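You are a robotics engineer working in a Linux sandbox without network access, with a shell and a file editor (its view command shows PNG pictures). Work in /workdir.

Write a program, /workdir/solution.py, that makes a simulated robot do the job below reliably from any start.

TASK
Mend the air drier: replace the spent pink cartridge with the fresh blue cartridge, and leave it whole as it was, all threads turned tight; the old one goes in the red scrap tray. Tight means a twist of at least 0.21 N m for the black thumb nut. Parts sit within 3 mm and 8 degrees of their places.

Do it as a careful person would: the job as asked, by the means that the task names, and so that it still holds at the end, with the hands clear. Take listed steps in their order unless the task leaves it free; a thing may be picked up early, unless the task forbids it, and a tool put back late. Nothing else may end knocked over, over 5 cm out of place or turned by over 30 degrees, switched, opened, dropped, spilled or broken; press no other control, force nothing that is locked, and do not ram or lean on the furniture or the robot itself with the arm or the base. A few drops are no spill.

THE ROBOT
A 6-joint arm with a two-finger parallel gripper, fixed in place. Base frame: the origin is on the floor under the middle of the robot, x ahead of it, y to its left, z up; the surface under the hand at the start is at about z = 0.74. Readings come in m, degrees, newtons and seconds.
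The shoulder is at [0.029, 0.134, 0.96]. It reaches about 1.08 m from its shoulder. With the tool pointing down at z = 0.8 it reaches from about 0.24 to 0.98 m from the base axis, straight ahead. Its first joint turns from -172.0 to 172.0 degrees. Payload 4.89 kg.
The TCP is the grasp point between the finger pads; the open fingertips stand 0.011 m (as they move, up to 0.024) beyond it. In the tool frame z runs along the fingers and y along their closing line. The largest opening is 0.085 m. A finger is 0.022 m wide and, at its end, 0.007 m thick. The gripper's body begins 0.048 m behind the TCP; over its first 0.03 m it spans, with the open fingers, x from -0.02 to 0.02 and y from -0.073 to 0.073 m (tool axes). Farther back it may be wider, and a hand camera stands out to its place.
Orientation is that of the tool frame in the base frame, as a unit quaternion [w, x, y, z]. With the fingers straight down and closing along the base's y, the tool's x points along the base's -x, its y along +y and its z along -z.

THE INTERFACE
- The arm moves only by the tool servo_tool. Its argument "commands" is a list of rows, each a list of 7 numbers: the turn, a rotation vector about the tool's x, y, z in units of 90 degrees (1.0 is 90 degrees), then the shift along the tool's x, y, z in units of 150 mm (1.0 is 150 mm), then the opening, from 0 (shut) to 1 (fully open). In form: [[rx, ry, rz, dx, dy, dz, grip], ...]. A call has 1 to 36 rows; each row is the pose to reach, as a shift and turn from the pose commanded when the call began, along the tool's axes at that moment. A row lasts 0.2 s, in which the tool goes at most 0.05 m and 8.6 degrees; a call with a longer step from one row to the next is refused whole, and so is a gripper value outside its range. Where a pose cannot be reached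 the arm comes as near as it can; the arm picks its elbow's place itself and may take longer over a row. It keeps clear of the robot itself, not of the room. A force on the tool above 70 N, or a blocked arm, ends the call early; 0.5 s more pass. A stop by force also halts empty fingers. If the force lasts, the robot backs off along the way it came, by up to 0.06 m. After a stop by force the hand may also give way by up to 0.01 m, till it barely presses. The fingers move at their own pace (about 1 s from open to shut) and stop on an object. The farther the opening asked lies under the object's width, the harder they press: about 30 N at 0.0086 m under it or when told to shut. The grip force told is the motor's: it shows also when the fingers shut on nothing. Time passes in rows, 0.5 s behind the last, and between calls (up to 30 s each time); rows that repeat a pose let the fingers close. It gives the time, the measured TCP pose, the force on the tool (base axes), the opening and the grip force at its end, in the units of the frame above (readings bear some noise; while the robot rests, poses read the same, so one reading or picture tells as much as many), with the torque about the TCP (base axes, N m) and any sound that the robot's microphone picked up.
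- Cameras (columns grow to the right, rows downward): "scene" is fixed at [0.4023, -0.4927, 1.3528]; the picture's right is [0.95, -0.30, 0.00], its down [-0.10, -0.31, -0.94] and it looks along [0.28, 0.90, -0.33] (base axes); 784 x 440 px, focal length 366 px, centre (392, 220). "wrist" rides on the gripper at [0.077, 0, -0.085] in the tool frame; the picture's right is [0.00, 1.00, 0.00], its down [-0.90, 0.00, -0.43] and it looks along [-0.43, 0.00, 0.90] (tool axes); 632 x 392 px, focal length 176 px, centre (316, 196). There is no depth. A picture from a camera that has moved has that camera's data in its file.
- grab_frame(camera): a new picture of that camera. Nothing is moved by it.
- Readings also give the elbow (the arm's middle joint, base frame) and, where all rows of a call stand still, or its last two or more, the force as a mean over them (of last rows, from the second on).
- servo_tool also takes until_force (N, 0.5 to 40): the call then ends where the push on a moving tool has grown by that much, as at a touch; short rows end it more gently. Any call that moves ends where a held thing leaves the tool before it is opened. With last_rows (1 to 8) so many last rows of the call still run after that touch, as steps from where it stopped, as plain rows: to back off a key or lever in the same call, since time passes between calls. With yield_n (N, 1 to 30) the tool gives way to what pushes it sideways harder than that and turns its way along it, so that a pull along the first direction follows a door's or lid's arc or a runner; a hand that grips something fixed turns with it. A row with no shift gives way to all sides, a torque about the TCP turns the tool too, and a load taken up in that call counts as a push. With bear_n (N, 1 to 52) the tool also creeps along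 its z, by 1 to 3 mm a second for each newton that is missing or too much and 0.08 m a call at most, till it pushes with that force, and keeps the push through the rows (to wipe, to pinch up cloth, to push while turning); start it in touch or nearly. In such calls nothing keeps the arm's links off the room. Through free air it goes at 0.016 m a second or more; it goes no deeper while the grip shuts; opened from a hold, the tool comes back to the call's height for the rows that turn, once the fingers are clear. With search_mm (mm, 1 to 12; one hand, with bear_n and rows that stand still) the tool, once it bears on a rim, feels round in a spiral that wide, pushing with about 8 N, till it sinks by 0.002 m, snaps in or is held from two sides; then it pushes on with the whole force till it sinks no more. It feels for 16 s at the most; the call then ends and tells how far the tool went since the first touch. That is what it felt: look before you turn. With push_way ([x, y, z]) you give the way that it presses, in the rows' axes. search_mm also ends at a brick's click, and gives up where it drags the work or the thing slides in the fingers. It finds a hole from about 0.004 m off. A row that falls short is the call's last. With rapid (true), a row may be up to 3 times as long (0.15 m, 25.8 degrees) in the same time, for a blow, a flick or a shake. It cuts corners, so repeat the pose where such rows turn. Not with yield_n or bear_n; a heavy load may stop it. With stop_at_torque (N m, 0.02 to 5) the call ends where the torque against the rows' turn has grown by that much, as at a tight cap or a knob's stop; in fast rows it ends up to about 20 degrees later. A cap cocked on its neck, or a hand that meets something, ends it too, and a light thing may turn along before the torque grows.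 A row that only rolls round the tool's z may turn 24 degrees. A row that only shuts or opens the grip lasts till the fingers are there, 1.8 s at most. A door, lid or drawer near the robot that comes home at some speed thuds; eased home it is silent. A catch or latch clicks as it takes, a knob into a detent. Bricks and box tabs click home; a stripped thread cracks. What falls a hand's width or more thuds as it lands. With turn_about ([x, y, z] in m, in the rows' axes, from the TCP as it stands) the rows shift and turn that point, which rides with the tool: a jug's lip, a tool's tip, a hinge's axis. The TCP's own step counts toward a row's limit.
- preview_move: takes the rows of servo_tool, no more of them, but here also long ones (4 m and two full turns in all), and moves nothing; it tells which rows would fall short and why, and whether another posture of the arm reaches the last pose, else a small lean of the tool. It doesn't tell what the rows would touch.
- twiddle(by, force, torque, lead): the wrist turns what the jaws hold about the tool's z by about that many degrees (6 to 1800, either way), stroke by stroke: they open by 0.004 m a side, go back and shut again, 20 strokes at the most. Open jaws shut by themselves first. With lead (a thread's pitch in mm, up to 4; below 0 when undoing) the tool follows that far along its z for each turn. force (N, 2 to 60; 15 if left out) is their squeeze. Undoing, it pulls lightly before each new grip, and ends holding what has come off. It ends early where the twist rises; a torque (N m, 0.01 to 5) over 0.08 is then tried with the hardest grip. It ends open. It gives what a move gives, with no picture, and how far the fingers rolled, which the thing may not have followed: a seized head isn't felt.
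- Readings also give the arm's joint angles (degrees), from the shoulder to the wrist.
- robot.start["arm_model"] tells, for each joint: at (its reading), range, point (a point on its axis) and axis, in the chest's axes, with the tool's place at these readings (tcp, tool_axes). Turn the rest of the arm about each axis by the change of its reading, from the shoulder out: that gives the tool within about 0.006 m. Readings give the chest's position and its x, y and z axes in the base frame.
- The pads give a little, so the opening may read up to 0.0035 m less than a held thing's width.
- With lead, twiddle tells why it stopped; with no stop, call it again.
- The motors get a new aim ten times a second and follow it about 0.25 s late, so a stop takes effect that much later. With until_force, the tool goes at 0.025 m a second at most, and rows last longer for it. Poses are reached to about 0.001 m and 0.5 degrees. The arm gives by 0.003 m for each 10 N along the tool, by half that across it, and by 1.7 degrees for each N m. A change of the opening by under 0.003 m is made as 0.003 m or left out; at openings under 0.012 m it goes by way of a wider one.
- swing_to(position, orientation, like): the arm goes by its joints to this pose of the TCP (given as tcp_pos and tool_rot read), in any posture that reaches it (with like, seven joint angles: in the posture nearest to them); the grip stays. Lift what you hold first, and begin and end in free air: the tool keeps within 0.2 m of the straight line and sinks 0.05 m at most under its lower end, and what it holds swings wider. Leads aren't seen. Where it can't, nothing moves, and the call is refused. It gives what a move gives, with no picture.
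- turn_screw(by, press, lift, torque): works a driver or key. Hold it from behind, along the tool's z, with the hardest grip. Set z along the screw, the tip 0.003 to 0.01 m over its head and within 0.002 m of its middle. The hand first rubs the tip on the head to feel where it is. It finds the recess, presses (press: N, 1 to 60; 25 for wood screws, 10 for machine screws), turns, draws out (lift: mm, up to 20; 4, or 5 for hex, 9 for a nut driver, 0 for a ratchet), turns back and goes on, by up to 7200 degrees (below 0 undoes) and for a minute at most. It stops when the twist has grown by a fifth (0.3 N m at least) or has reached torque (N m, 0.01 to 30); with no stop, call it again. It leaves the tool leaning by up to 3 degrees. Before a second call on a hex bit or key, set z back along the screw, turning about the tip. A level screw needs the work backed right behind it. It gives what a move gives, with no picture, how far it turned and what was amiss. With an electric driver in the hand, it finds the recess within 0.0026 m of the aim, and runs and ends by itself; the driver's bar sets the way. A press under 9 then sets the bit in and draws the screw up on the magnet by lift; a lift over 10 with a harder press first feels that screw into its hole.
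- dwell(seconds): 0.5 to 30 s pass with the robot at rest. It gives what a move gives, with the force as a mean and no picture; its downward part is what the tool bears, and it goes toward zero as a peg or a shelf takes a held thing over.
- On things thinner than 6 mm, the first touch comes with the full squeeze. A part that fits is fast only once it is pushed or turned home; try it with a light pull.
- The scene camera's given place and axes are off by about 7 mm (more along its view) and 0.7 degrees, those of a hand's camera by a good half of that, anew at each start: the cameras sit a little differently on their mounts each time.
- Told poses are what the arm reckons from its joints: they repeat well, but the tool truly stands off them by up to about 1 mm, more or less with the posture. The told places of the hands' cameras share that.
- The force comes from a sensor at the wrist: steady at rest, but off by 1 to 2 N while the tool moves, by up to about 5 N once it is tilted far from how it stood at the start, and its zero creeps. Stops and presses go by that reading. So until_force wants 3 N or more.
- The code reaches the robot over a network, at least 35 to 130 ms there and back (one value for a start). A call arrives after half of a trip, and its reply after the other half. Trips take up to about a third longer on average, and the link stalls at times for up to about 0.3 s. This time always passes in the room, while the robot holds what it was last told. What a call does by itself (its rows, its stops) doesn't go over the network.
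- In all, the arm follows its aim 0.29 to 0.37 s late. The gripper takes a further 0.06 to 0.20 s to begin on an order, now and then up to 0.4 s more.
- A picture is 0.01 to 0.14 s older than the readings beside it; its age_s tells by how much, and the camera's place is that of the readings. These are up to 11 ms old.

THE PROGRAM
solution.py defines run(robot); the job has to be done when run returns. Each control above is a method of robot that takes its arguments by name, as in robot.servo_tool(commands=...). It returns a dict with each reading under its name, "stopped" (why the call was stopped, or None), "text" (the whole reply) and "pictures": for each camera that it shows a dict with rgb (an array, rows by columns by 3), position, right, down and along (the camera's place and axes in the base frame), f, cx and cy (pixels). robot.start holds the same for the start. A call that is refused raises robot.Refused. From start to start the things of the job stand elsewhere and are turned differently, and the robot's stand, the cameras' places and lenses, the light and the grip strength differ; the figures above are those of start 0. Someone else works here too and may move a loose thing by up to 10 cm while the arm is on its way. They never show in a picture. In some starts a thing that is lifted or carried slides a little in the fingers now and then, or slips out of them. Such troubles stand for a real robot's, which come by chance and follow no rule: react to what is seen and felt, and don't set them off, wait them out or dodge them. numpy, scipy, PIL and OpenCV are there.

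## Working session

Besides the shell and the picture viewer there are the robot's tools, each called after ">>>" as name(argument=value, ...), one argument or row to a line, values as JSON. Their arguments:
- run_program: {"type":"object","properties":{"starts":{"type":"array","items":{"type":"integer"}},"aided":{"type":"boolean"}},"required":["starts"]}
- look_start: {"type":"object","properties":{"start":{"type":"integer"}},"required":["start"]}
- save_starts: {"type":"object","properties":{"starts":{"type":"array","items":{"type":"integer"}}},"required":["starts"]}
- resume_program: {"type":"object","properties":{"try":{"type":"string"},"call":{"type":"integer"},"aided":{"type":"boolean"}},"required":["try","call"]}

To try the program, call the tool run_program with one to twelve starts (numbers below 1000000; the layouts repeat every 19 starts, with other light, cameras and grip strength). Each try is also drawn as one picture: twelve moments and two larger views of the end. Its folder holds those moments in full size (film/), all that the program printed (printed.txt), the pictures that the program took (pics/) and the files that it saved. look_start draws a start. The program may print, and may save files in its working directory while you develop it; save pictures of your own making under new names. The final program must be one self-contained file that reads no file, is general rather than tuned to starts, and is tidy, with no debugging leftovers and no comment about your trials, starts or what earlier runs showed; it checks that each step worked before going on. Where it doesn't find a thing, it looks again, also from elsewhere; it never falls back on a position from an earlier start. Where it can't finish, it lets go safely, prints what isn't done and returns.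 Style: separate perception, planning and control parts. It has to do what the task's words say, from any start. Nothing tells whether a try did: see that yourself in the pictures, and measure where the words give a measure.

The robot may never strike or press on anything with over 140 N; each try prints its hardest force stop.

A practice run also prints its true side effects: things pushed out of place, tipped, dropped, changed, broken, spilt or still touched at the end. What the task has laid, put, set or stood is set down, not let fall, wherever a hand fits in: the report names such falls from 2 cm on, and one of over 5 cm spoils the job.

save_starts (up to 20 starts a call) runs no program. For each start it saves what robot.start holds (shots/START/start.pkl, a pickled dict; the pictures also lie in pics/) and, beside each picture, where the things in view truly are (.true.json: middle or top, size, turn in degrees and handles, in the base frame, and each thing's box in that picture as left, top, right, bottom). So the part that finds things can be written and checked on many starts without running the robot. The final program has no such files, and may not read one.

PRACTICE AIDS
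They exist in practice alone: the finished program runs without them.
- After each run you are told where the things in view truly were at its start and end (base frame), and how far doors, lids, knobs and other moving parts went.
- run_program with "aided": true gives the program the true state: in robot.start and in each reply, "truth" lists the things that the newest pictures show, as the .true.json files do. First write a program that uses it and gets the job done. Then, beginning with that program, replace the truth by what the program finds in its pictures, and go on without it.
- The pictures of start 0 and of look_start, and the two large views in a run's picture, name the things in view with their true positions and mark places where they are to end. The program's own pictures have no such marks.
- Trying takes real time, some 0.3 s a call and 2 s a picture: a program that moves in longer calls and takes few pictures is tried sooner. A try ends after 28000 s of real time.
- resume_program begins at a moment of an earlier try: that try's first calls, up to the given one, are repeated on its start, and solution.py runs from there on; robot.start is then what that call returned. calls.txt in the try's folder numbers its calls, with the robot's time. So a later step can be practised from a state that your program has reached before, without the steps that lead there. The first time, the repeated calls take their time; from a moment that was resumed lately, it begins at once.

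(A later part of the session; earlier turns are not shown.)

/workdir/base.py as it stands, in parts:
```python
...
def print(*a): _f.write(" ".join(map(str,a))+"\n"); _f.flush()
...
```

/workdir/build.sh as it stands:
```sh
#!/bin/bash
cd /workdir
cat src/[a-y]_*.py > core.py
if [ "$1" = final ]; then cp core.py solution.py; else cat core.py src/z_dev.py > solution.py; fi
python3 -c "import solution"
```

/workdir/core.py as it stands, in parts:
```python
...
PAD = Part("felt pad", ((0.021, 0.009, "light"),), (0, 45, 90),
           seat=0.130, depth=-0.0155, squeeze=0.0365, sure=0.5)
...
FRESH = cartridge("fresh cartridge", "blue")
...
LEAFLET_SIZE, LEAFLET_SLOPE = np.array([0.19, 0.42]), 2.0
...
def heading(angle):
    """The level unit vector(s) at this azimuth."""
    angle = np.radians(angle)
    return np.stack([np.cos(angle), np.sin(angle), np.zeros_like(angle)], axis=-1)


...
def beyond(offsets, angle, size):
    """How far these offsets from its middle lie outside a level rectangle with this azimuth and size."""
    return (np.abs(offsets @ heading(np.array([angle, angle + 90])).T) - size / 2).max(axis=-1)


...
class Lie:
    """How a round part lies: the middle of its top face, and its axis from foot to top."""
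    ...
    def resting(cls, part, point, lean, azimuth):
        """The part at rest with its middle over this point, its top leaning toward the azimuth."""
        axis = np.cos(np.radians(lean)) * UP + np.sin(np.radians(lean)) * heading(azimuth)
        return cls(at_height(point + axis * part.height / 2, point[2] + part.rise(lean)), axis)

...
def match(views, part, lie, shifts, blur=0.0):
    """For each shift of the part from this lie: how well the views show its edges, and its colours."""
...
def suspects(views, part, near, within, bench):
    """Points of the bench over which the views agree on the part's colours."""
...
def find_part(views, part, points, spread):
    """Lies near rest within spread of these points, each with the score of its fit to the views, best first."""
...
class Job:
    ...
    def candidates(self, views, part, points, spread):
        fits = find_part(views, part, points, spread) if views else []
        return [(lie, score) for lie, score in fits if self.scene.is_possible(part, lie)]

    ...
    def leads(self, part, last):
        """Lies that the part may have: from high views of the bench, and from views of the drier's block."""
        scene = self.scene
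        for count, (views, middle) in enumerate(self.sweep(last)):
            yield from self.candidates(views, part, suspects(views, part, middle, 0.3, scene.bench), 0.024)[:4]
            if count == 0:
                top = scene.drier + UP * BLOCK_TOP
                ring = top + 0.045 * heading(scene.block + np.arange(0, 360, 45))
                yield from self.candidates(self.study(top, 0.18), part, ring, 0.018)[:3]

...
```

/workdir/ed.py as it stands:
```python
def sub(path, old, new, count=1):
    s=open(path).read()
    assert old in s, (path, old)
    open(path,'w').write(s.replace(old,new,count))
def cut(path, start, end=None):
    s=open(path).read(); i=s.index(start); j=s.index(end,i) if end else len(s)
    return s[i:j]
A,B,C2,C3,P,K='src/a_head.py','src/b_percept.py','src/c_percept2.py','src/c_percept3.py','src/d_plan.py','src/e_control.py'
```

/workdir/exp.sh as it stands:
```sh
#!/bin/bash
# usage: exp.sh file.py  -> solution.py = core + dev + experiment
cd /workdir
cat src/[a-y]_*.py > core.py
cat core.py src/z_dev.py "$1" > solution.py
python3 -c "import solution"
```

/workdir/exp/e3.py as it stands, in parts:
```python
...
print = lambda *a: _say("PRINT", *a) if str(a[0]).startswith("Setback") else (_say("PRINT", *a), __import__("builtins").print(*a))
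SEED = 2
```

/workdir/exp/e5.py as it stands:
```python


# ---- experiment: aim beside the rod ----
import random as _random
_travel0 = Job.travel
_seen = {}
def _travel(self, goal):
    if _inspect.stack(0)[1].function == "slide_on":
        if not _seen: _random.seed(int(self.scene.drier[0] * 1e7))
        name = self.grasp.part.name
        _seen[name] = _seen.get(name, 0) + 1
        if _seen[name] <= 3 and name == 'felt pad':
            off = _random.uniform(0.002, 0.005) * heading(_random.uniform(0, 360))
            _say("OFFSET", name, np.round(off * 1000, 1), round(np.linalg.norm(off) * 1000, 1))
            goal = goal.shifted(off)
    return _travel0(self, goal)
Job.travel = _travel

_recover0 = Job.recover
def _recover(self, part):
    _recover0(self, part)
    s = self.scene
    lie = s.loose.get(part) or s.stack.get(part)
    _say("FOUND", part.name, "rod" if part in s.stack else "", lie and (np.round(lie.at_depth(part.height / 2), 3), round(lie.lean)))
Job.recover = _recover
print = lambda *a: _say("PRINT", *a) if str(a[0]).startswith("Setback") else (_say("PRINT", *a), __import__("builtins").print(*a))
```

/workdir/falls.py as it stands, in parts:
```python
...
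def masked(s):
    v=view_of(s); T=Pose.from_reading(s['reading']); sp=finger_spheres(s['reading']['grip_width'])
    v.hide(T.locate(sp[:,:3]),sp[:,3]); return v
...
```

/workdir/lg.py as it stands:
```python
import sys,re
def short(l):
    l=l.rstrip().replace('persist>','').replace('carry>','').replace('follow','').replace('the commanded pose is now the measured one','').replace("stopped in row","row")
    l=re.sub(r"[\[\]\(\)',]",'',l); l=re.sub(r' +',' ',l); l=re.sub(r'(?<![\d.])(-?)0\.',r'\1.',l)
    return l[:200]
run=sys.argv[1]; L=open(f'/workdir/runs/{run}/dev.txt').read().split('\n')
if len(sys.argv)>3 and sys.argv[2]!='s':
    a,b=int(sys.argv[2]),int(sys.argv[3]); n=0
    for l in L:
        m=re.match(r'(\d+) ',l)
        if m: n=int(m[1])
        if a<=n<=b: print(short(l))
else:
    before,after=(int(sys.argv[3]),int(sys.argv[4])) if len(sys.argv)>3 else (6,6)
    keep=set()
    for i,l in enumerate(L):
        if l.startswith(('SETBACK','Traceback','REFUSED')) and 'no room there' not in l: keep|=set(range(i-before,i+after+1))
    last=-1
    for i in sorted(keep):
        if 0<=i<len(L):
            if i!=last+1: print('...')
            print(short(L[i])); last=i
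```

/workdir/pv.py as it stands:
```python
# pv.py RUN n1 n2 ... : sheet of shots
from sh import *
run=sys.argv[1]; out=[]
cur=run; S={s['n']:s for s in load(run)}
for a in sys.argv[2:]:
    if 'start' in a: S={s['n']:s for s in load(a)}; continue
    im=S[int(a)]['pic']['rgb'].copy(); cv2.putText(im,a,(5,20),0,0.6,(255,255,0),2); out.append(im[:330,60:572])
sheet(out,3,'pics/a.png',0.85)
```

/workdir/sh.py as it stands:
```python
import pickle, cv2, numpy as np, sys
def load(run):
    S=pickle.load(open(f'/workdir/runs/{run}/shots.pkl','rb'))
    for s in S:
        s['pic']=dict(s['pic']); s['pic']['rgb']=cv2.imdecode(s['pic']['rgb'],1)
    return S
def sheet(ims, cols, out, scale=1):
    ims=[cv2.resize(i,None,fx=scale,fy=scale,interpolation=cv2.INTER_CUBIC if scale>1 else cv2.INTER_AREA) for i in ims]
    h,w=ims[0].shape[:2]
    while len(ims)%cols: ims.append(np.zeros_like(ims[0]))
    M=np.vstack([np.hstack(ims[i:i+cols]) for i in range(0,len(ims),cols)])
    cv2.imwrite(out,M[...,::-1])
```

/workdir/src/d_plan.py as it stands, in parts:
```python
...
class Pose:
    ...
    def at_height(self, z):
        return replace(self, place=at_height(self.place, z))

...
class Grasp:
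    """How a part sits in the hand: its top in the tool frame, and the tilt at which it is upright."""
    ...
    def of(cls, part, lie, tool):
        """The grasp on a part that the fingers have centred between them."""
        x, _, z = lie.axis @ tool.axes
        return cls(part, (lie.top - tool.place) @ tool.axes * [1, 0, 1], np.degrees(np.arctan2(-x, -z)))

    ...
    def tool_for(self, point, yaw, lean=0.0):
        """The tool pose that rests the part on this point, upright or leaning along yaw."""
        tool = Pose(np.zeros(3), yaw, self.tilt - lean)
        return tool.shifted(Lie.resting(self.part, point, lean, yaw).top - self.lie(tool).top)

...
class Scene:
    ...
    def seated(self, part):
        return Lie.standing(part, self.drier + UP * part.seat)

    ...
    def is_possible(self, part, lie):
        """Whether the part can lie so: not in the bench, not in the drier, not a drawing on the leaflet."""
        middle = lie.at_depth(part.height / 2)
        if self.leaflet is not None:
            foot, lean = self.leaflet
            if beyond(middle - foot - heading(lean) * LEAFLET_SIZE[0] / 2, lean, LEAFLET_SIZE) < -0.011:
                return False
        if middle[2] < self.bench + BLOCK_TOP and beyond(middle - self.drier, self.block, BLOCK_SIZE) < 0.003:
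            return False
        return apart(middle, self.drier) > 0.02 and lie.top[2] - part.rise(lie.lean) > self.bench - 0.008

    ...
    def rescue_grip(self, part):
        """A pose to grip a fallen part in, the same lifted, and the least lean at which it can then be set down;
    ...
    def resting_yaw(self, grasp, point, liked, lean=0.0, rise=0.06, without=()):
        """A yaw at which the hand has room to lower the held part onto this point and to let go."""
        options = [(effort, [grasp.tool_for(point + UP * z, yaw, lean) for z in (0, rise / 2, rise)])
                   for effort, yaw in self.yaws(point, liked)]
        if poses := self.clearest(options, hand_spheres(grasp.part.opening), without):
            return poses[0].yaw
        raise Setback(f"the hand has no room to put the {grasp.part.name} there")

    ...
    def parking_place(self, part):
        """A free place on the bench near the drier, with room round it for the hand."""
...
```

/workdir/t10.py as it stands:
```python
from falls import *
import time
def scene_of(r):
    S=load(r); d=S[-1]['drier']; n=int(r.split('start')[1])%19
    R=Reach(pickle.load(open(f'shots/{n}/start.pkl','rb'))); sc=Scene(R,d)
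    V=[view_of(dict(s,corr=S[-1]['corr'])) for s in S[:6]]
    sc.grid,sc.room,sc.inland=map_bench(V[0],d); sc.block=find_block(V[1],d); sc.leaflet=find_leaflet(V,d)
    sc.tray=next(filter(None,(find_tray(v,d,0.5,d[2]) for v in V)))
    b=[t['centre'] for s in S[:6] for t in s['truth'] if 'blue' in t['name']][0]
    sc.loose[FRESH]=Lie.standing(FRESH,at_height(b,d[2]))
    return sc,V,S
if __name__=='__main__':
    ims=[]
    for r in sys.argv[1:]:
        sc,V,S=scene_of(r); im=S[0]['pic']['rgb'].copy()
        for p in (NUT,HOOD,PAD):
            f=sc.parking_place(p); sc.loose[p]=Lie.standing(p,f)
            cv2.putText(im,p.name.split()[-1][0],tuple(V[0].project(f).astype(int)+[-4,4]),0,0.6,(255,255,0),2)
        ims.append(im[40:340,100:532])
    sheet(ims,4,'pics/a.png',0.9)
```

```bash
cd /workdir && python3 pv.py 020_start17 224 226 228 261 263 265; cat > t13.py <<'E'
from t10 import *
S={s['n']:s for s in load('020_start17')}
V=[masked(S[n]) for n in (224,226,228)]
d=S[224]['drier']; last=np.array([.655,.266,d[2]])
pts=suspects(V,PAD,last,0.3,d[2]); print(np.round(pts,3))
for l,s in find_part(V,PAD,pts,0.024): print(np.round(l.top,3),round(l.lean),round(s,2))
print('with last')
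for l,s in find_part(V,PAD,pts+[last],0.024): print(np.round(l.top,3),round(l.lean),round(s,2))
V=[masked(S[n]) for n in (261,263,265)]
for l,s in find_part(V,PAD,[np.array([.971,.291,d[2]])],0.012): print(np.round(l.top,3),round(l.lean),round(s,2))
E
python3 t13.py
```

```text
[[ 0.955  0.511  0.74 ]
 [ 0.955  0.446  0.74 ]
 [ 0.955  0.401  0.74 ]
 [ 0.66   0.261  0.74 ]
 [ 0.955  0.511  0.74 ]
 [ 0.955  0.466  0.74 ]
 [ 0.41  -0.029  0.74 ]]
[0.65  0.264 0.763] 86 0.64
[0.659 0.265 0.763] 95 0.63
[0.956 0.498 0.745] 56 0.53
[0.956 0.498 0.745] 56 0.53
[0.958 0.496 0.744] 55 0.52
[0.973 0.519 0.758] 90 0.44
with last
[0.65  0.264 0.763] 86 0.64
[0.659 0.265 0.763] 95 0.63
[0.65  0.263 0.762] 85 0.63
[0.659 0.266 0.765] 94 0.62
[0.956 0.498 0.745] 56 0.53
[0.956 0.498 0.745] 56 0.53
[0.975 0.29  0.766] 82 0.58
[0.966 0.29  0.764] 98 0.58
[0.969 0.29  0.765] 92 0.48
[0.984 0.293 0.763] 47 0.42
```

View /workdir/pics/a.png

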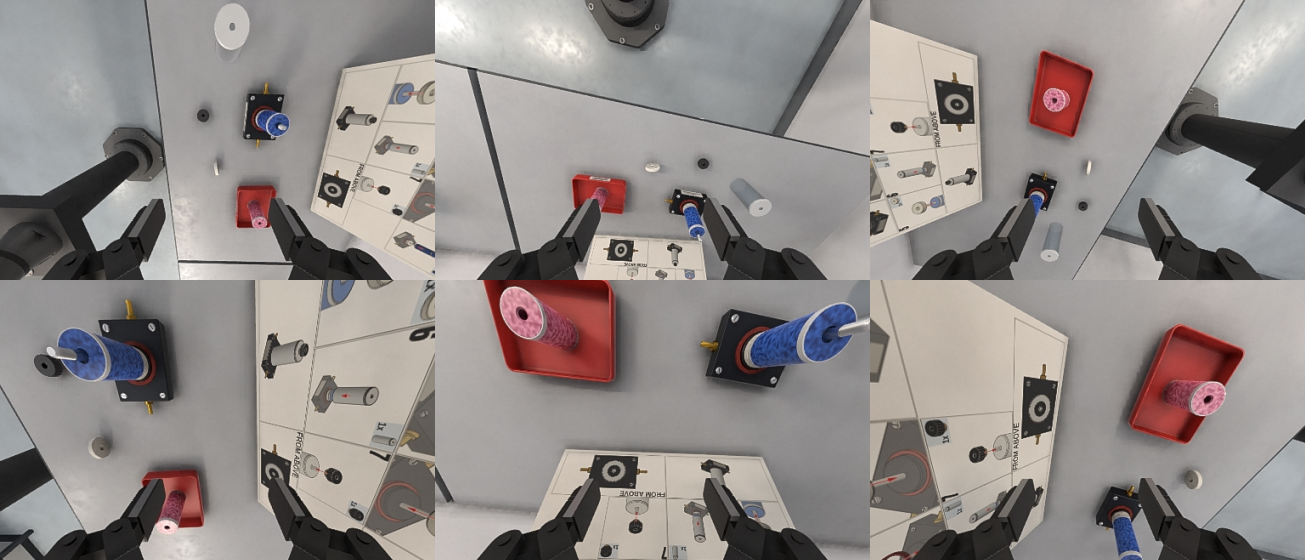

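```bash
cd /workdir && cat t11.py; python3 - <<'E'
from t10 import *
sc,V,S=scene_of('020_start17'); foot,lean=sc.leaflet; print(foot,lean)
for p in ([.971,.291,.763],[.956,.498,.745]): print((np.array(p)-foot)@heading(lean))
E
python3 t11.py 2>&1 | tail -26
```

```text
from t10 import *
for r in sys.argv[1:]:
    sc,V,S=scene_of(r)
    t=[t for s in S for t in (s['truth'] or []) if t['name']=='leaflet'][0]
    a,lean=sc.leaflet
    c=np.array(t['centre']); tn=t['turn'] if 'turn' in t else [v for k,v in t.items() if 'turn' in k or 'yaw' in k][0]; u=heading(tn); n=np.cross(UP,u)
    print(r,np.round([(a-c)@u,(a-c)@n],3),round(wrap(lean-90-tn),1),end=' | ')
[0.96283908 0.32016825 0.7404791 ] 6.0
0.005067305666093524
0.011786869131973682
```

```bash
cd /workdir && python3 t11.py $(ls runs | grep '^01[458]_') 2>&1 | tail -5; grep -n "leaflet" -i runs/020_start17/*.txt | head -3 | cut -c1-400
```

```text
014_start1 [-0.    -0.099] 1.0 | 014_start12 [-0.007 -0.097] 0.0 | 014_start13 [ 0.002 -0.097] -1.0 | 014_start14 [ 0.001 -0.098] -1.0 | 014_start16 [ 0.005 -0.102] 2.0 | 014_start17 [-0.005 -0.099] 0.0 | 014_start18 [-0.006 -0.097] 0.0 | 014_start31 [-0.006 -0.097] 0.0 | 014_start40 [ 0.003 -0.099] 1.0 | 014_start5 [ 0.007 -0.097] -1.0 | 014_start7 [ 0.002 -0.097] 0.0 | 014_start9 [-0.011 -0.102] -2.0 | 015_start12 [-0.007 -0.097] 0.0 | 015_start15 [ 0.002 -0.098] -1.0 | 015_start16 [-0.005 -0.098] -2.0 | 015_start3 [-0.001 -0.098] -1.0 | 015_start31 [-0.006 -0.097] 0.0 | 015_start4 [ 0.002 -0.1  ] -1.0 | 015_start5 [ 0.007 -0.097] -1.0 | 015_start8 [-0.001 -0.098] -1.0 | 018_start10 [-0.    -0.096] -1.0 | 018_start11 [-0.003 -0.096] 0.0 | 018_start12 [-0.007 -0.097] 0.0 | 018_start13 [ 0.002 -0.097] -1.0 | 018_start14 [ 0.001 -0.098] -1.0 | 018_start15 [-0.005 -0.096] -1.0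 | 018_start16 [ 0.009 -0.098] 0.0 | 018_start17 [ 0.  -0.1] 0.0 | 018_start18 [-0.014 -0.097] -2.0 | 
```

```bash
cd /workdir && cat > t14.py <<'E'
from t10 import *
import os
for r in sorted(os.listdir('runs')):
    if not re.match(r'01[2468]_start',r) or not os.path.exists(f'runs/{r}/shots.pkl'): continue
    try: sc,V,S=scene_of(r)
    except Exception as e: continue
    if not sc.leaflet: continue
    foot,lean=sc.leaflet; seen=set()
    for s in S:
        for t in s['truth'] or []:
            if any(k in t['name'] for k in ('nut','hood','pad','cartridge')):
                c=np.array(t['centre']); b=beyond(c-foot-heading(lean)*LEAFLET_SIZE[0]/2,lean,LEAFLET_SIZE)
                if b<0.02 and c[2]<sc.bench+0.06: seen.add((t['name'],round(float(b),3),round(float(c[2]-sc.bench),3),t.get('tilt')))
    if seen: print(r,sorted(seen)[:6])
E
python3 t14.py
```

```text
016_start2 [('black thumb nut', 0.013, 0.009, 0)]
```

```bash
cd /workdir && python3 - <<'E'
from ed import *
sub(P,"lean, LEAFLET_SIZE) < -0.011:","lean, LEAFLET_SIZE) < 0.003:")
sub(K,"""            yield from self.candidates(views, part, suspects(views, part, middle, 0.3, scene.bench), 0.024)[:4]
""","""            points = [at_height(middle, scene.bench), *suspects(views, part, middle, 0.3, scene.bench)]
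            yield from self.candidates(views, part, points, 0.024)[:4]
""")
E
./build.sh && cat > t15.py <<'E'
from t10 import *
sc,V,S=scene_of('020_start17')
sc.stack={FRESH:sc.seated(FRESH)}; sc.loose={}
for az in (0,40,90,130):
    sc.loose[PAD]=Lie.resting(PAD,np.array([.655,.266,sc.bench]),90,az)
    p,h,lean=sc.rescue_grip(PAD); g=Grasp.of(PAD,sc.loose[PAD],p)
    pt=sc.parking_place(PAD); y=sc.resting_yaw(g,pt,None,lean)
    print(p,lean,g.tool_for(pt,y,lean))
E
python3 t15.py
```

```text
Pose(place=array([0.655     , 0.266     , 0.77191016]), yaw=np.float64(180.00000000000003), tilt=0, roll=0.0) -45 Pose(place=array([0.6234773 , 0.41492367, 0.7658862 ]), yaw=np.float64(40.14509961173417), tilt=np.float64(-45.0), roll=0.0)
Pose(place=array([0.65773297, 0.26829323, 0.77128109]), yaw=np.float64(-140.00000000000003), tilt=20, roll=0.0) -45 Pose(place=array([0.62182967, 0.41204142, 0.76796408]), yaw=np.float64(25.145099611734164), tilt=np.float64(-25.0), roll=0.0)
Pose(place=array([0.655     , 0.26956763, 0.77128109]), yaw=np.float64(-89.99999999999997), tilt=20, roll=0.0) -45 Pose(place=array([0.62182967, 0.41204142, 0.76796408]), yaw=np.float64(25.145099611734164), tilt=np.float64(-25.0), roll=0.0)
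Pose(place=array([0.65270677, 0.26873297, 0.77128109]), yaw=np.float64(-49.999999999999964), tilt=20, roll=0.0) -45 Pose(place=array([0.62182967, 0.41204142, 0.76796408]), yaw=np.float64(25.145099611734164), tilt=np.float64(-25.0), roll=0.0)
```

```bash
cd /workdir && ./exp.sh exp/e5.py
```

```text
(no output)
```

>>> run_program(
  starts=[17],
  aided=true,
)

```text
start 17: the program ran to its end; ended at 1101 s after 318 calls; force stops 0; side effects: none; picture: runs/021_start17/film.png
truly, at the start (base frame, m): red bowl seal middle [0.768, 0.41, 0.77], turned -90.0 degrees; felt pad middle [0.768, 0.41, 0.781], turned -90.0 degrees; fresh blue cartridge middle [0.8, 0.256, 0.782], turned 73.0 degrees; clear drier hood middle [0.768, 0.41, 0.828], turned -90.0 degrees; black thumb nut middle [0.768, 0.41, 0.895], turned -90.0 degrees; spent pink cartridge middle [0.768, 0.41, 0.828], turned -90.0 degrees; drier scrap top [0.788, 0.12, 0.744], turned -87.0 degrees; red scrap tray middle [0.788, 0.12, 0.755], turned -87.0 degrees
truly, at the end (base frame, m): red bowl seal middle [0.768, 0.41, 0.77], turned -90.0 degrees; felt pad middle [0.768, 0.411, 0.781], turned -90.0 degrees; fresh blue cartridge middle [0.768, 0.411, 0.828], turned 73.0 degrees; clear drier hood middle [0.769, 0.41, 0.828], turned -90.0 degrees; black thumb nut middle [0.768, 0.41, 0.895], turned -37.0 degrees; spent pink cartridge middle [0.788, 0.122, 0.786], turned -90.0 degrees; drier scrap top [0.788, 0.12, 0.744], turned -87.0 degrees
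The drier is mended.
```

```bash
cd /workdir && python3 drops.py 021_start17; sed -i 's/^SEED = 2/SEED = 3/' exp/e3.py; ./exp.sh exp/e3.py
```

```text
021_start17
od [fingers missed felt pad] rod pad(r199 z21 t90):e3/86 pad(r195 z4 t180):e1/1 pad(r161 z4 t180):e1/2 pad(r93 z4 t0):e1/2 rod
```

>>> run_program(
  starts=[0,1,2,3,4,5,6,7,8,9],
  aided=true,
)

```text
start 0: the program ran to its end; ended at 1251 s after 395 calls; force stops 0; side effects: drier scrap was pushed out of place; drier spent was dropped, not set down; drier fresh was dropped, not set down; drier bowl was dropped, not set down; picture: runs/022_start0/film.png
truly, at the start (base frame, m): red bowl seal middle [0.668, 0.41, 0.77], turned -90.0 degrees; fresh blue cartridge middle [0.562, 0.534, 0.782], turned 79.0 degrees; clear drier hood middle [0.668, 0.41, 0.828], turned -90.0 degrees; black thumb nut middle [0.668, 0.41, 0.895], turned -90.0 degrees; spent pink cartridge middle [0.668, 0.41, 0.828], turned -90.0 degrees; drier scrap top [0.688, 0.12, 0.744], turned -87.0 degrees
truly, at the end (base frame, m): red bowl seal middle [0.668, 0.411, 0.77], turned -90.0 degrees; felt pad middle [0.668, 0.41, 0.781], turned -90.0 degrees; fresh blue cartridge middle [0.668, 0.411, 0.828], turned 62.0 degrees; clear drier hood middle [0.669, 0.41, 0.828], turned -70.0 degrees; black thumb nut middle [0.668, 0.41, 0.895], turned -90.0 degrees; spent pink cartridge middle [0.695, 0.07, 0.786], turned -35.0 degrees; drier scrap top [0.696, 0.068, 0.744], turned -85.0 degrees; leaflet middle [0.87, 0.489, 0.873], turned -85.0 degrees
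The drier is mended.

start 1: the program ran to its end; ended at 800 s after 234 calls; force stops 0; side effects: drier fresh on the floor; drier nut on the floor; picture: runs/022_start1/film.png
truly, at the start (base frame, m): red bowl seal middle [0.798, -0.218, 0.77], turned -135.0 degrees; felt pad middle [0.798, -0.218, 0.781], turned -135.0 degrees; fresh blue cartridge middle [0.698, -0.264, 0.782], turned -25.0 degrees; felt pad middle [0.798, -0.218, 0.874], turned -135.0 degrees; clear drier hood middle [0.798, -0.218, 0.828], turned -135.0 degrees; black thumb nut middle [0.798, -0.218, 0.895], turned -135.0 degrees; spent pink cartridge middle [0.798, -0.218, 0.828], turned -135.0 degrees; drier scrap top [0.607, -0.437, 0.744], turned -132.0 degrees; red scrap tray middle [0.607, -0.437, 0.755], turned -132.0 degrees
truly, at the end (base frame, m): red bowl seal middle [0.798, -0.218, 0.77], turned -135.0 degrees; felt pad middle [0.798, -0.218, 0.781], turned -135.0 degrees; fresh blue cartridge middle [-2.227, -0.577, 0.021], turned 154.0 degrees; felt pad middle [0.729, -0.16, 0.744], turned -133.0 degrees; clear drier hood middle [0.83, -0.035, 0.768], turned 173.0 degrees; black thumb nut middle [0.479, -0.134, 0.016], turned 44.0 degrees; spent pink cartridge middle [0.606, -0.439, 0.786], turned -133.0 degrees; drier scrap top [0.607, -0.438, 0.744], turned -132.0 degrees
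Stuck: the fresh cartridge cannot be found.
Stuck: the drier is not ready for the felt pad.
Stuck: the drier is not ready for the hood.
Stuck: the drier is not ready for the thumb nut.
Not done: fit the fresh cartridge; fit the felt pad; fit the hood; fit the thumb nut.

start 2: the program ran to its end; ended at 1039 s after 347 calls; force stops 0; side effects: drier bowl on the floor; picture: runs/022_start2/film.png
truly, at the start (base frame, m): red bowl seal middle [0.618, 0.41, 0.77], turned -90.0 degrees; fresh blue cartridge middle [0.582, 0.551, 0.782], turned 160.0 degrees; clear drier hood middle [0.618, 0.41, 0.828], turned -90.0 degrees; black thumb nut middle [0.618, 0.41, 0.895], turned -90.0 degrees; spent pink cartridge middle [0.618, 0.41, 0.828], turned -90.0 degrees; drier scrap top [0.638, 0.12, 0.744], turned -87.0 degrees
truly, at the end (base frame, m): red bowl seal middle [0.618, 0.41, 0.77], turned -90.0 degrees; fresh blue cartridge middle [0.618, 0.41, 0.828], turned 179.0 degrees; felt pad middle [0.618, 0.41, 0.874], turned -90.0 degrees; black thumb nut middle [0.545, 0.414, 0.75], turned 167.0 degrees; spent pink cartridge middle [0.637, 0.119, 0.786], turned -49.0 degrees; drier scrap top [0.638, 0.118, 0.744], turned -86.0 degrees; red scrap tray middle [0.638, 0.118, 0.755], turned -86.0 degrees
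Stuck: the hood cannot be found.
Stuck: the drier is not ready for the thumb nut.
Not done: fit the hood; fit the thumb nut.

start 3: the program ran to its end; ended at 1424 s after 473 calls; force stops 0; side effects: none; picture: runs/022_start3/film.png
truly, at the start (base frame, m): red bowl seal middle [0.868, -0.288, 0.77], turned -135.0 degrees; fresh blue cartridge middle [0.794, -0.395, 0.782], turned -114.0 degrees; clear drier hood middle [0.868, -0.288, 0.828], turned -135.0 degrees; black thumb nut middle [0.868, -0.288, 0.895], turned -135.0 degrees; spent pink cartridge middle [0.868, -0.288, 0.828], turned -135.0 degrees; drier scrap top [0.677, -0.508, 0.744], turned -132.0 degrees
truly, at the end (base frame, m): red bowl seal middle [0.868, -0.289, 0.77], turned -135.0 degrees; fresh blue cartridge middle [0.868, -0.288, 0.828], turned -96.0 degrees; clear drier hood middle [0.868, -0.289, 0.828], turned 124.0 degrees; black thumb nut middle [0.868, -0.288, 0.895], turned -121.0 degrees; spent pink cartridge middle [0.68, -0.507, 0.786], turned -59.0 degrees; drier scrap top [0.679, -0.508, 0.744], turned -133.0 degrees
The drier is mended.

start 4: the program ran to its end; ended at 1138 s after 328 calls; force stops 0; side effects: none; picture: runs/022_start4/film.png
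truly, at the start (base frame, m): red bowl seal middle [0.833, -0.253, 0.77], turned -135.0 degrees; fresh blue cartridge middle [0.671, -0.314, 0.782], turned -104.0 degrees; clear drier hood middle [0.833, -0.253, 0.828], turned -135.0 degrees; black thumb nut middle [0.833, -0.253, 0.895], turned -135.0 degrees; spent pink cartridge middle [0.833, -0.253, 0.828], turned -135.0 degrees; drier scrap top [0.642, -0.472, 0.744], turned -132.0 degrees
truly, at the end (base frame, m): red bowl seal middle [0.832, -0.254, 0.77], turned -135.0 degrees; fresh blue cartridge middle [0.833, -0.254, 0.828], turned -104.0 degrees; clear drier hood middle [0.832, -0.254, 0.828], turned -126.0 degrees; black thumb nut middle [0.833, -0.253, 0.895], turned -35.0 degrees; spent pink cartridge middle [0.64, -0.473, 0.786], turned -133.0 degrees; drier scrap top [0.642, -0.472, 0.744], turned -132.0 degrees
The drier is mended.

start 5: the program ran to its end; ended at 1403 s after 457 calls; force stops 0; side effects: none; picture: runs/022_start5/film.png
truly, at the start (base frame, m): red bowl seal middle [0.324, 0.762, 0.77], turned -45.0 degrees; fresh blue cartridge middle [0.109, 0.945, 0.782], turned 123.0 degrees; clear drier hood middle [0.324, 0.762, 0.828], turned -45.0 degrees; black thumb nut middle [0.324, 0.762, 0.895], turned -45.0 degrees; spent pink cartridge middle [0.324, 0.762, 0.828], turned -45.0 degrees; drier scrap top [0.543, 0.571, 0.744], turned -42.0 degrees
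truly, at the end (base frame, m): red bowl seal middle [0.324, 0.762, 0.77], turned -45.0 degrees; fresh blue cartridge middle [0.324, 0.762, 0.828], turned 126.0 degrees; felt pad middle [0.273, 0.831, 0.755], turned -43.0 degrees; clear drier hood middle [0.345, 0.603, 0.797], turned -43.0 degrees; black thumb nut middle [0.199, 0.737, 0.753], turned -113.0 degrees; spent pink cartridge middle [0.544, 0.57, 0.786], turned 82.0 degrees; drier scrap top [0.544, 0.57, 0.744], turned -42.0 degrees; leaflet middle [0.436, 0.931, 0.873], turned -57.0 degrees
Stuck: the felt pad cannot be found.
Stuck: the drier is not ready for the hood.
Stuck: the drier is not ready for the thumb nut.
Not done: fit the felt pad; fit the hood; fit the thumb nut.

start 6: the program ran to its end; ended at 608 s after 175 calls; force stops 0; side effects: none; picture: runs/022_start6/film.png
truly, at the start (base frame, m): red bowl seal middle [0.727, -0.218, 0.77], turned -135.0 degrees; fresh blue cartridge middle [0.726, -0.096, 0.782], turned 125.0 degrees; clear drier hood middle [0.727, -0.218, 0.828], turned -135.0 degrees; black thumb nut middle [0.727, -0.218, 0.895], turned -135.0 degrees; spent pink cartridge middle [0.727, -0.218, 0.828], turned -135.0 degrees; drier scrap top [0.536, -0.437, 0.744], turned -132.0 degrees; red scrap tray middle [0.536, -0.437, 0.755], turned -132.0 degrees
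truly, at the end (base frame, m): red bowl seal middle [0.727, -0.218, 0.77], turned -135.0 degrees; fresh blue cartridge middle [0.726, -0.218, 0.828], turned 127.0 degrees; felt pad middle [0.665, -0.191, 0.744], turned 92.0 degrees; clear drier hood middle [0.683, -0.11, 0.767], turned 24.0 degrees; black thumb nut middle [0.648, -0.264, 0.75], turned 95.0 degrees; spent pink cartridge middle [0.536, -0.439, 0.786], turned -131.0 degrees; drier scrap top [0.536, -0.437, 0.744], turned -132.0 degrees
Stuck: the hand cannot get at the fallen felt pad.
Stuck: the drier is not ready for the hood.
Stuck: the drier is not ready for the thumb nut.
Not done: fit the felt pad; fit the hood; fit the thumb nut.

start 7: the program ran to its end; ended at 899 s after 290 calls; force stops 0; side effects: none; picture: runs/022_start7/film.png
truly, at the start (base frame, m): red bowl seal middle [0.833, -0.324, 0.77], turned -135.0 degrees; fresh blue cartridge middle [0.942, -0.204, 0.782], turned -76.0 degrees; clear drier hood middle [0.833, -0.324, 0.828], turned -135.0 degrees; black thumb nut middle [0.833, -0.324, 0.895], turned -135.0 degrees; spent pink cartridge middle [0.833, -0.324, 0.828], turned -135.0 degrees; drier scrap top [0.642, -0.543, 0.744], turned -132.0 degrees
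truly, at the end (base frame, m): red bowl seal middle [0.834, -0.324, 0.77], turned -135.0 degrees; fresh blue cartridge middle [0.833, -0.324, 0.828], turned -73.0 degrees; felt pad middle [0.833, -0.324, 0.874], turned -114.0 degrees; clear drier hood middle [0.757, -0.286, 0.784], turned -77.0 degrees; black thumb nut middle [0.663, -0.332, 0.75], turned 0.0 degrees; spent pink cartridge middle [0.641, -0.544, 0.786], turned -11.0 degrees; drier scrap top [0.642, -0.543, 0.744], turned -132.0 degrees
Stuck: the hood cannot be found.
Stuck: the drier is not ready for the thumb nut.
Not done: fit the hood; fit the thumb nut.

start 8: the program ran to its end; ended at 1048 s after 352 calls; force stops 0; side effects: drier bowl on the floor; drier bowl was dropped, not set down; drier spent was dropped, not set down; drier fresh was dropped, not set down; picture: runs/022_start8/film.png
truly, at the start (base frame, m): red bowl seal middle [0.727, -0.288, 0.77], turned -135.0 degrees; fresh blue cartridge middle [0.735, -0.094, 0.782], turned 174.0 degrees; clear drier hood middle [0.727, -0.288, 0.828], turned -135.0 degrees; black thumb nut middle [0.727, -0.288, 0.895], turned -135.0 degrees; spent pink cartridge middle [0.727, -0.288, 0.828], turned -135.0 degrees; drier scrap top [0.536, -0.508, 0.744], turned -132.0 degrees
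truly, at the end (base frame, m): red bowl seal middle [0.727, -0.288, 0.77], turned -134.0 degrees; fresh blue cartridge middle [0.727, -0.288, 0.828], turned 154.0 degrees; felt pad middle [0.727, -0.288, 0.874], turned -1.0 degrees; clear drier hood middle [0.444, 0.116, 0.057], turned -52.0 degrees; black thumb nut middle [0.443, -0.374, 0.75], turned 160.0 degrees; spent pink cartridge middle [0.527, -0.505, 0.786], turned -88.0 degrees; drier scrap top [0.526, -0.504, 0.744], turned -128.0 degrees
Stuck: the hood cannot be found.
Stuck: the drier is not ready for the thumb nut.
Not done: fit the hood; fit the thumb nut.

start 9: the program ran to its end; ended at 1174 s after 331 calls; force stops 0; side effects: none; picture: runs/022_start9/film.png
truly, at the start (base frame, m): red bowl seal middle [0.762, -0.253, 0.77], turned -135.0 degrees; fresh blue cartridge middle [0.932, -0.158, 0.782], turned 161.0 degrees; clear drier hood middle [0.762, -0.253, 0.828], turned -135.0 degrees; black thumb nut middle [0.762, -0.253, 0.895], turned -135.0 degrees; spent pink cartridge middle [0.762, -0.253, 0.828], turned -135.0 degrees; drier scrap top [0.571, -0.472, 0.744], turned -132.0 degrees
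truly, at the end (base frame, m): red bowl seal middle [0.762, -0.253, 0.77], turned -135.0 degrees; fresh blue cartridge middle [0.762, -0.253, 0.828], turned 160.0 degrees; clear drier hood middle [0.763, -0.253, 0.828], turned -132.0 degrees; black thumb nut middle [0.762, -0.253, 0.895], turned 178.0 degrees; spent pink cartridge middle [0.574, -0.473, 0.786], turned -132.0 degrees; drier scrap top [0.571, -0.472, 0.744], turned -132.0 degrees
The drier is mended.
```

```bash
cd /workdir; python3 drops.py '022_*'
```

```text
022_start0
  25 DROP nut r129 h44 nut(r210 z9 t180):e1/176 
  48 DROP hood r78 h170 hood(r195 z27 t90):e2/90 
  71 DROP pad r105 h97 pad(r98 z3 t0):e2/1 
  93 DROP pink r76 h163 pink(r166 z20 t90):e1/90 
  146 DROP blue r1 h197 blue(r100 z20 t90):e1/91 rod 
  205 DROP pad r82 h114 pad(r84 z3 t0):e2/4 rod 
  257 DROP hood r138 h65 hood(r189 z26 t90):e3/90 rod 
  312 DROP nut r210 h51 nut(r210 z9 t180):e1/176 nut(r152 z15 t90):e2/89 rod
022_start1
  25 DROP nut r72 h165 nut(r329 z-725 t90):NONE 
  80 DROP hood r100 h70 hood(r185 z27 t90):e1/89 
  103 DROP pad r95 h65 pad(r89 z3 t0):e2/2 
  125 DROP pink r151 h86 pink(r138 z41 t0):e2/1 
  163 DROP blue r1 h195 blue(r3046 z-720 t90):NONE [Stuck: fresh cartridge cannot be found.] [Stuck: drier not ready for felt pad.] [Stuck: drier not ready for hood.] [Stuck: drier not ready for thumb nut.]
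022_start2
  25 DROP nut r27 h181 nut(r73 z9 t180):e1/176 
  50 DROP hood r0 h89 rod 
  75 DROP pad r118 h57 pad(r106 z3 t0):e2/4 
  97 DROP pink r76 h163 pink(r112 z20 t90):e2/90 
  148 DROP blue r53 h190 blue(r124 z20 t90):e1/89 rod 
  207 DROP pad r79 h103 pad(r82 z3 t0):e2/5 DRAG pad(r105 z3 t0):e2/3 rod 
  268 DROP hood r98 h105 hood(r265 z-713 t90):NONE [Stuck: hood cannot be found.] [Stuck: drier not ready for thumb nut.]
022_start3
  25 DROP nut r171 h21 nut(r159 z10 t0):e3/15 
  46 DROP hood r0 h98 rod 
  72 DROP pad r131 h20 pad(r104 z4 t0):e2/1 
  94 DROP pink r161 h120 pink(r266 z37 t109):e1/109 
  145 DROP blue r1 h194 blue(r174 z21 t90):e2/89 blue(r300 z21 t90):e2/90 rod [fingers missed felt pad] pad(r105 z4 t0):e1/3 
  254 DROP pad r0 h179 pad(r108 z4 t0):e2/1 rod 
  298 DROP hood r92 h110 hood(r187 z28 t90):e1/90 rod 
  365 DROP nut r114 h121 nut(r160 z10 t180):e2/178 nut(r169 z16 t90):e2/89 nut(r172 z16 t90):e1/87 rod
022_start4
  25 DROP nut r169 h21 nut(r185 z12 t46):e1/46 
  46 DROP hood r0 h146 rod 
  82 DROP pad r0 h178 rod 
  105 DROP pink r1 h164 rod 
  132 DROP blue r173 h36 blue(r172 z41 t0):e1/3 rod 
  173 DROP pad r95 h125 pad(r105 z3 t0):e1/2 rod 
  215 DROP hood r123 h35 hood(r142 z56 t0):e1/1 rod 
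  270 DROP nut r176 h20 nut(r174 z9 t0):e2/15 rod
022_start5
  25 DROP nut r120 h58 nut(r127 z13 t46):e1/41 
  46 DROP hood r0 h174 rod 
  72 DROP pad r134 h44 pad(r118 z4 t0):e1/1 
  94 DROP pink r197 h66 pink(r302 z25 t90):e2/91 
  147 DROP blue r282 h37 blue(r283 z42 t0):e2/4 rod 
  192 DROP pad r70 h150 pad(r85 z14 t31):e1/29 DRAG pad(r85 z15 t33):e1/35 DRAG pad(r85 z15 t33):e1/35 DRAG pad(r85 z15 t33):e2/35 DRAG pad(r85 z15 t33):e2/36 DRAG pad(r85 z15 t33):e1/35 DRAG pad(r85 z15 t33):e2/35 DRAG pad(r85 z15 t33):e2/36 DRAG pad(r85 z15 t33):e2/35 DRAG pad(r85 z15 t33):e2/36 DRAG pad(r85 z15 t33):NONE [Stuck: felt pad cannot be found.] [Stuck: drier not ready for hood.] [Stuck: drier not ready for thumb nut.]
022_start6
  25 DROP nut r143 h21 nut(r92 z10 t180):e1/178 
  49 DROP hood r72 h184 hood(r117 z28 t90):e2/92 
  72 DROP pad r60 h175 pad(r68 z4 t0):e2/1 
  93 DROP pink r0 h154 rod DRAG pad(r68 z4 t0):e1/2 DRAG pad(r68 z4 t0):e2/3 [Stuck: hand cannot get at fallen felt pa] [Stuck: drier not ready for hood.] [Stuck: drier not ready for thumb nut.]
022_start7
  25 DROP nut r161 h21 nut(r159 z9 t0):e1/6 
  47 DROP hood r1 h70 rod 
  72 DROP pad r33 h180 rod 
  96 DROP pink r180 h65 pink(r283 z20 t90):e2/90 rod 
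  164 DROP pad r94 h140 pad(r107 z3 t0):e2/1 rod 
  206 DROP hood r1 h195 hood(r86 z42 t108):e14/92 hood(r85 z43 t109):NONE [Stuck: hood cannot be found.] [Stuck: drier not ready for thumb nut.]
022_start8
  25 DROP nut r54 h176 nut(r296 z10 t180):e2/180 
  50 DROP hood r1 h183 rod 
  76 DROP pad r116 h60 pad(r107 z4 t0):e2/1 
  98 DROP pink r82 h140 pink(r408 z21 t90):e2/92 pink(r206 z21 t90):e2/87 
  178 DROP blue r45 h195 blue(r157 z21 t90):e0/90 rod 
  237 DROP pad r1 h178 pad(r101 z4 t180):e1/1 rod 
  281 DROP hood r79 h170 hood(r493 z-683 t0):NONE [Stuck: hood cannot be found.] [Stuck: drier not ready for thumb nut.]
022_start9
  25 DROP nut r57 h171 nut(r515 z16 t90):e2/86 
  80 DROP hood r0 h193 rod 
  106 DROP pad r72 h158 pad(r97 z4 t180):e2/1 
  127 DROP pink r0 h115 rod 
  171 DROP pad r28 h180 pad(r45 z34 t171):e1/12 rod 
  246 DROP nut r456 h28 nut(r447 z16 t90):e1/87 nut(r172 z16 t90):e2/82 rod
```

```bash
cd /workdir && python3 - <<'E'
import re
for r in ('022_start5','022_start6'):
    L=open(f'runs/{r}/dev.txt').read().split('\n')
    idx=[i for i,l in enumerate(L) if 'drag>' in l or ('drag' in l and 'travel' in l)]
    print(r,[L[i].split()[0] for i in idx][:14])
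E
python3 lg.py 022_start6 120 175 | grep -v "study\|search_bench" | cut -c1-140; tail -1 runs/022_start6/dev.txt
```

```text
022_start5 ['212', '213', '214', '215', '216', '217', '233', '234', '235', '236', '252', '253', '254', '255']
022_start6 ['133', '134', '135', '136', '137', '138', '154', '155', '156', '157', '158', '159']
120 t=475.4 fit>fetch>lift> .7272 -.0932 .8521 25.7 .4 . F -.3 .0 -.7 w .0412 43.5
 T blue .728 -.093 .818 0 hood .683 -.11 .767 90
121 t=480.5 fit>slide_on>travel> .7257 -.2175 1.0089 25.7 .4 . F -.27 .31 -.44 w .0412 43.8
 T blue .726 -.218 .975 0
122 fit>slide_on>inspect_grasp>look PIC wrist
123 t=488.7 slide_on>thread>lower>feel> .7262 -.218 .8648 25.7 .4 . F .1 -.3 -.1 w .0412 43.8
 T blue .726 -.218 .831 0
124 t=490.0 slide_on>thread>lower>feel> .7261 -.2176 .8621 25.7 .4 . F -.4 .2 .8 w .0412 44.0 row 3: TOUCH
 T blue .726 -.218 .828 0
125 t=491.5 fit>slide_on>release>grip> .7261 -.2176 .8621 25.7 .4 . F -.46 .0 .62 w .0644 .1
126 t=493.9 slide_on>release>lift> .7261 -.2178 .9273 25.7 .4 . F -.2 .2 .2 w .0644 .1
127 t=496.6 recover>feel_seat>travel> .7269 -.2178 .9481 -29. -.2 -.1 F -.11 .02 .2 w .0644 .1
128 t=498.4 recover>feel_seat>feel_top>grip> .7269 -.2178 .9481 -29. -.2 -.1 F -.03 -.02 .21 w .0164 .1
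129 t=503.1 recover>feel_seat>feel_top>feel> .7271 -.2179 .894 -29. -.2 -.1 F -.3 -.2 1.4 w .0164 .1 row 20: TOUCH
130 t=504.6 recover>feel_seat>feel_top>move> .7263 -.2173 .9488 -29. . . F -.5 .0 .2 w .0164 .2
FOUND fresh cartridge rod array .727 -.218 .828 0
131 fit>fetch>refresh>look PIC wrist
132 t=506.8 fit>fetch>grip> .7264 -.2173 .9487 -29. . . F -.29 -.04 .1 w .0708 .1
133 t=509.8 fetch>rescue>drag>grip> .7264 -.2172 .9487 -29. . . F -.27 -.01 .06 w .0155 .0
134 t=514.0 rescue>drag>travel> .6633 -.1923 .8038 45.4 40.2 -.2 F -.84 -.04 -2.12 w .0155 .1
135 t=516.4 fetch>rescue>drag>feel> .6632 -.1923 .7783 45.4 40.2 -.2 F -.9 .2 -2.5 w .0155 .0 row 9: TOUCH
136 t=517.5 fetch>rescue>drag>move> .6633 -.1921 .7772 45.4 40.2 -.2 F -.7 .1 -2.5 w .0155 .0
137 t=520.3 fetch>rescue>drag>feel> .6352 -.2207 .7765 45.4 40.2 -.2 F -1.5 1.2 -2.4 w .0155 .1
138 t=522.4 rescue>drag>lift> .6352 -.2209 .8268 45.4 40.2 -.2 F -1.0 .2 -2.6 w .0155 .1
139 t=524.6 _recover>recover>grip> .6352 -.2209 .8267 45.4 40.2 -.2 F -.81 .26 -2.78 w .0853 .0
 T pad .727 -.218 .781 0
 T pad .727 -.218 .781 0
FOUND felt pad array .665 -.191 .745 2
152 fit>fetch>refresh>look PIC wrist
153 t=554.6 fit>fetch>grip> .6333 -.2241 .9305 46.4 -. .3 F -.3 .34 .44 w .0704 .0
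154 t=557.6 fetch>rescue>drag>grip> .6333 -.2241 .9305 46.4 -. .3 F -.3 .38 .42 w .016 .1
155 t=561.0 rescue>drag>travel> .6628 -.1919 .8048 45.7 39.8 -.3 F -.79 -.26 -2.24 w .0164 .1
156 t=563.2 fetch>rescue>drag>feel> .6634 -.1925 .7844 45.7 39.8 -.3 F -.8 .4 -2.4 w .0164 .1 row 8: TOUCH
157 t=564.3 fetch>rescue>drag>move> .663 -.1923 .7834 45.7 39.8 -.4 F -1.8 1.3 -.6 w .016 .1
158 t=567.3 fetch>rescue>drag>feel> .6355 -.2214 .7828 45.7 39.8 -.3 F -.8 .7 -2.3 w .0164 .1
159 t=569.4 rescue>drag>lift> .6354 -.221 .832 45.3 40.2 -. F -1.1 .1 -2.6 w .0164 .0
160 t=571.6 _recover>recover>grip> .6354 -.2212 .832 45.3 40.2 -. F -.99 .23 -2.52 w .0853 .1
 T pad .727 -.218 .781 0
FOUND felt pad array .665 -.191 .746 3
173 fit>fetch>refresh>look PIC wrist
174 t=602.9 fit>fetch>grip> .6338 -.2236 .9306 46.5 .3 -.1 F -.42 .29 .56 w .07 .1
PRINT Stuck: the hand cannot get at the fallen felt pad.
PRINT Stuck: the drier is not ready for the hood.
PRINT Stuck: the drier is not ready for the thumb nut.
175 t=608.0 withdraw>travel> .6051 -.1491 1.0997 -29. -.1 -. F -.42 -.14 .54 w .07 .1
PRINT Not done: fit the felt pad; fit the hood; fit the thumb nut.
drier .72701253 -.21770817 .7402791 corr -2.54389158 -4.79251064 -2.05939395 .3875338 .25027887 .60724416 cpu 40.141345695

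drier [ 0.72701253 -0.21770817  0.7402791 ] corr [-2.54389158 -4.79251064 -2.05939395  0.3875338   0.25027887  0.60724416] cpu 40.141345695
```

```bash
cd /workdir && python3 lg.py 022_start5 205 218 | grep -v "study\|search_bench" | cut -c1-140; python3 lg.py 022_start7 206 240 | grep -v "PIC\|study" | cut -c1-140;  grep PIC runs/022_start5/dev.txt | awk '$1>195 && $1<212 {printf $1" "}'; grep PIC runs/022_start7/dev.txt | awk '$1>206 && $1<250 {printf $1" "}'
```

```text
 T pad .324 .762 .781 0
FOUND felt pad array.273 .832 .755 29
210 fit>fetch>refresh>look PIC wrist
211 t=708.7 fit>fetch>grip> .3042 .8533 .9425 226.5 -.1 . F .04 -.15 .81 w .0698 .1
212 t=710.8 fetch>rescue>drag>grip> .3042 .8533 .9425 226.5 -.1 . F .07 -.13 .78 w .0158 .0
213 t=717.5 rescue>drag>travel> .2787 .8354 .8159 36.7 20.1 .1 F 1.29 .44 .71 w .0158 .0
214 t=720.3 fetch>rescue>drag>feel> .2789 .8352 .7843 36.8 19.9 -.1 F .9 .3 .7 w .0158 .1 row 10: TOUCH
 T pad .275 .832 .754 31
215 t=721.4 fetch>rescue>drag>move> .2791 .8352 .7839 36.8 20. . F 2.0 .3 1.6 w .0166 .2
 T pad .276 .832 .754 32
216 t=723.2 fetch>rescue>drag>feel> .2723 .8302 .788 36.9 21.2 .1 F .7 1.9 1.8 w .0158 .0 row 6: TOUCH
 T pad .273 .83 .755 34
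217 t=725.3 rescue>drag>lift> .2724 .8298 .8376 36.8 21.1 .2 F .5 .3 .2 w .0158 .1
 T pad .273 .831 .755 33
218 t=727.5 _recover>recover>grip> .2723 .8298 .8377 36.8 21.2 .1 F .56 .61 .55 w .0853 .2
 T blue .324 .762 .828 0
206 t=659.4 fit>slide_on>travel>carry .8325 -.3229 1.0367 -27.3 -.1 -.1 F -1.5 .9 .8 w .0619 .0
 T seal .834 -.324 .77 0 blue .834 -.324 .828 0 hood .76 -.278 .783 108
DROP hood -.001 .001 .195
207 t=661.3 fit>slide_on>travel> .8325 -.3229 1.0368 -27.3 .1 -.2 F -1.56 .69 .85 w .0095 .1
208 t=663.4 check_hold>release>grip> .8325 -.3229 1.0368 -27.3 .1 -.2 F -1.59 .74 .91 w .0787 .0
209 t=665.6 check_hold>release>lift> .8312 -.3228 1.0963 -27.3 .2 -.2 F -.9 .7 .2 w .0787 .0 out of reach approached as far as the arm can: 
SETBACK the hood has left the fingers
PRINT Setback: the hood has left the fingers.
210 t=667.1 recover>feel_seat>travel> .833 -.3235 1.078 -32.2 .2 .2 F -.82 .19 -.28 w .0787 .0
211 t=669.2 recover>feel_seat>feel_top>grip> .8329 -.3234 1.0784 -32.2 .2 .2 F -1.2 .31 -.21 w .0163 .1
212 t=677.1 recover>feel_seat>feel_top>feel> .8332 -.3233 .9719 -32.2 .2 .2 F -.7 -.3 .0 w .0163 .1
213 t=682.3 recover>feel_seat>feel_top>feel> .8328 -.3236 .9044 -32.2 .2 .2 F -.2 .4 -.3 w .0163 .1
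214 t=685.0 recover>feel_seat>feel_top>move> .8336 -.3234 1.0781 -32.2 .3 .2 F -.9 .3 -.5 w .0163 .1
215 t=687.1 _recover>recover>grip> .8338 -.3236 1.0783 -32.2 .1 -.1 F -1.06 -.03 -.17 w .0851 .0
 T pad .833 -.324 .781 0
FOUND hood array .751 -.28 .772 92
229 t=722.3 fit>fetch>grip> .7076 -.306 .9726 33.4 -.1 . F -.62 .42 -.14 w .0851 .2
230 t=723.7 fit>fetch>rescue>grip> .7076 -.306 .9726 33.4 -.1 . F -.58 .42 -.11 w .0783 .0
231 t=727.8 fetch>rescue>travel> .7253 -.2535 .8462 -45.2 45.1 -.1 F -1.23 1.22 .89 w .0783 .0
232 t=732.0 fetch>rescue>take>feel> .7253 -.2537 .7758 -45.2 45.1 -.1 F -.7 1.1 .2 w .0783 .0
233 t=734.3 fetch>rescue>take>grip> .7252 -.2535 .776 -45.2 45.1 -.1 F -.85 1.14 .33 w .0547 38.5
 T hood .756 -.285 .784 109
234 t=736.5 fetch>rescue>lift> .7248 -.2537 .8255 -45.2 45.2 -. F -1.4 3.6 4.4 w .0 28.9 row 6: the held thing left the tool; 
 T hood .755 -.288 .784 109
235 t=739.0 check_hold>release>grip> .7248 -.2537 .8256 -45.2 45.1 . F -.41 1.92 -.71 w .0783 .0
 T hood .757 -.286 .784 109
236 t=741.3 check_hold>release>lift> .7249 -.2535 .8889 -45.2 45.1 . F -1.1 2.0 .3 w .0783 .3
SETBACK the hood has left the fingers
PRINT Setback: the hood has left the fingers.
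237 t=744.2 recover>feel_seat>travel> .8332 -.3236 .9459 -32. .1 -.1 F -1.38 .56 .42 w .0783 .1
238 t=746.2 recover>feel_seat>feel_top>grip> .8333 -.324 .9456 -32. . -.1 F -.65 1.04 -.58 w .016 .0
239 t=750.2 recover>feel_seat>feel_top>feel> .8333 -.3236 .9032 -32. . -.1 F -.6 .7 .7 w .016 .1 row 15: TOUCH
 T blue .833 -.324 .828 0
240 t=751.7 recover>feel_seat>feel_top>move> .8322 -.3233 .9485 -32. .1 -.1 F -1.1 .1 -.7 w .016 .0
198 200 202 205 207 209 210 217 219 221 223 225 227 228 243 245 247 249 
```

```bash
cd /workdir && python3 pv.py 022_start5 205 207 209 022_start7 223 225 227 022_start6 147 149 151
```

```text
(no output)
```

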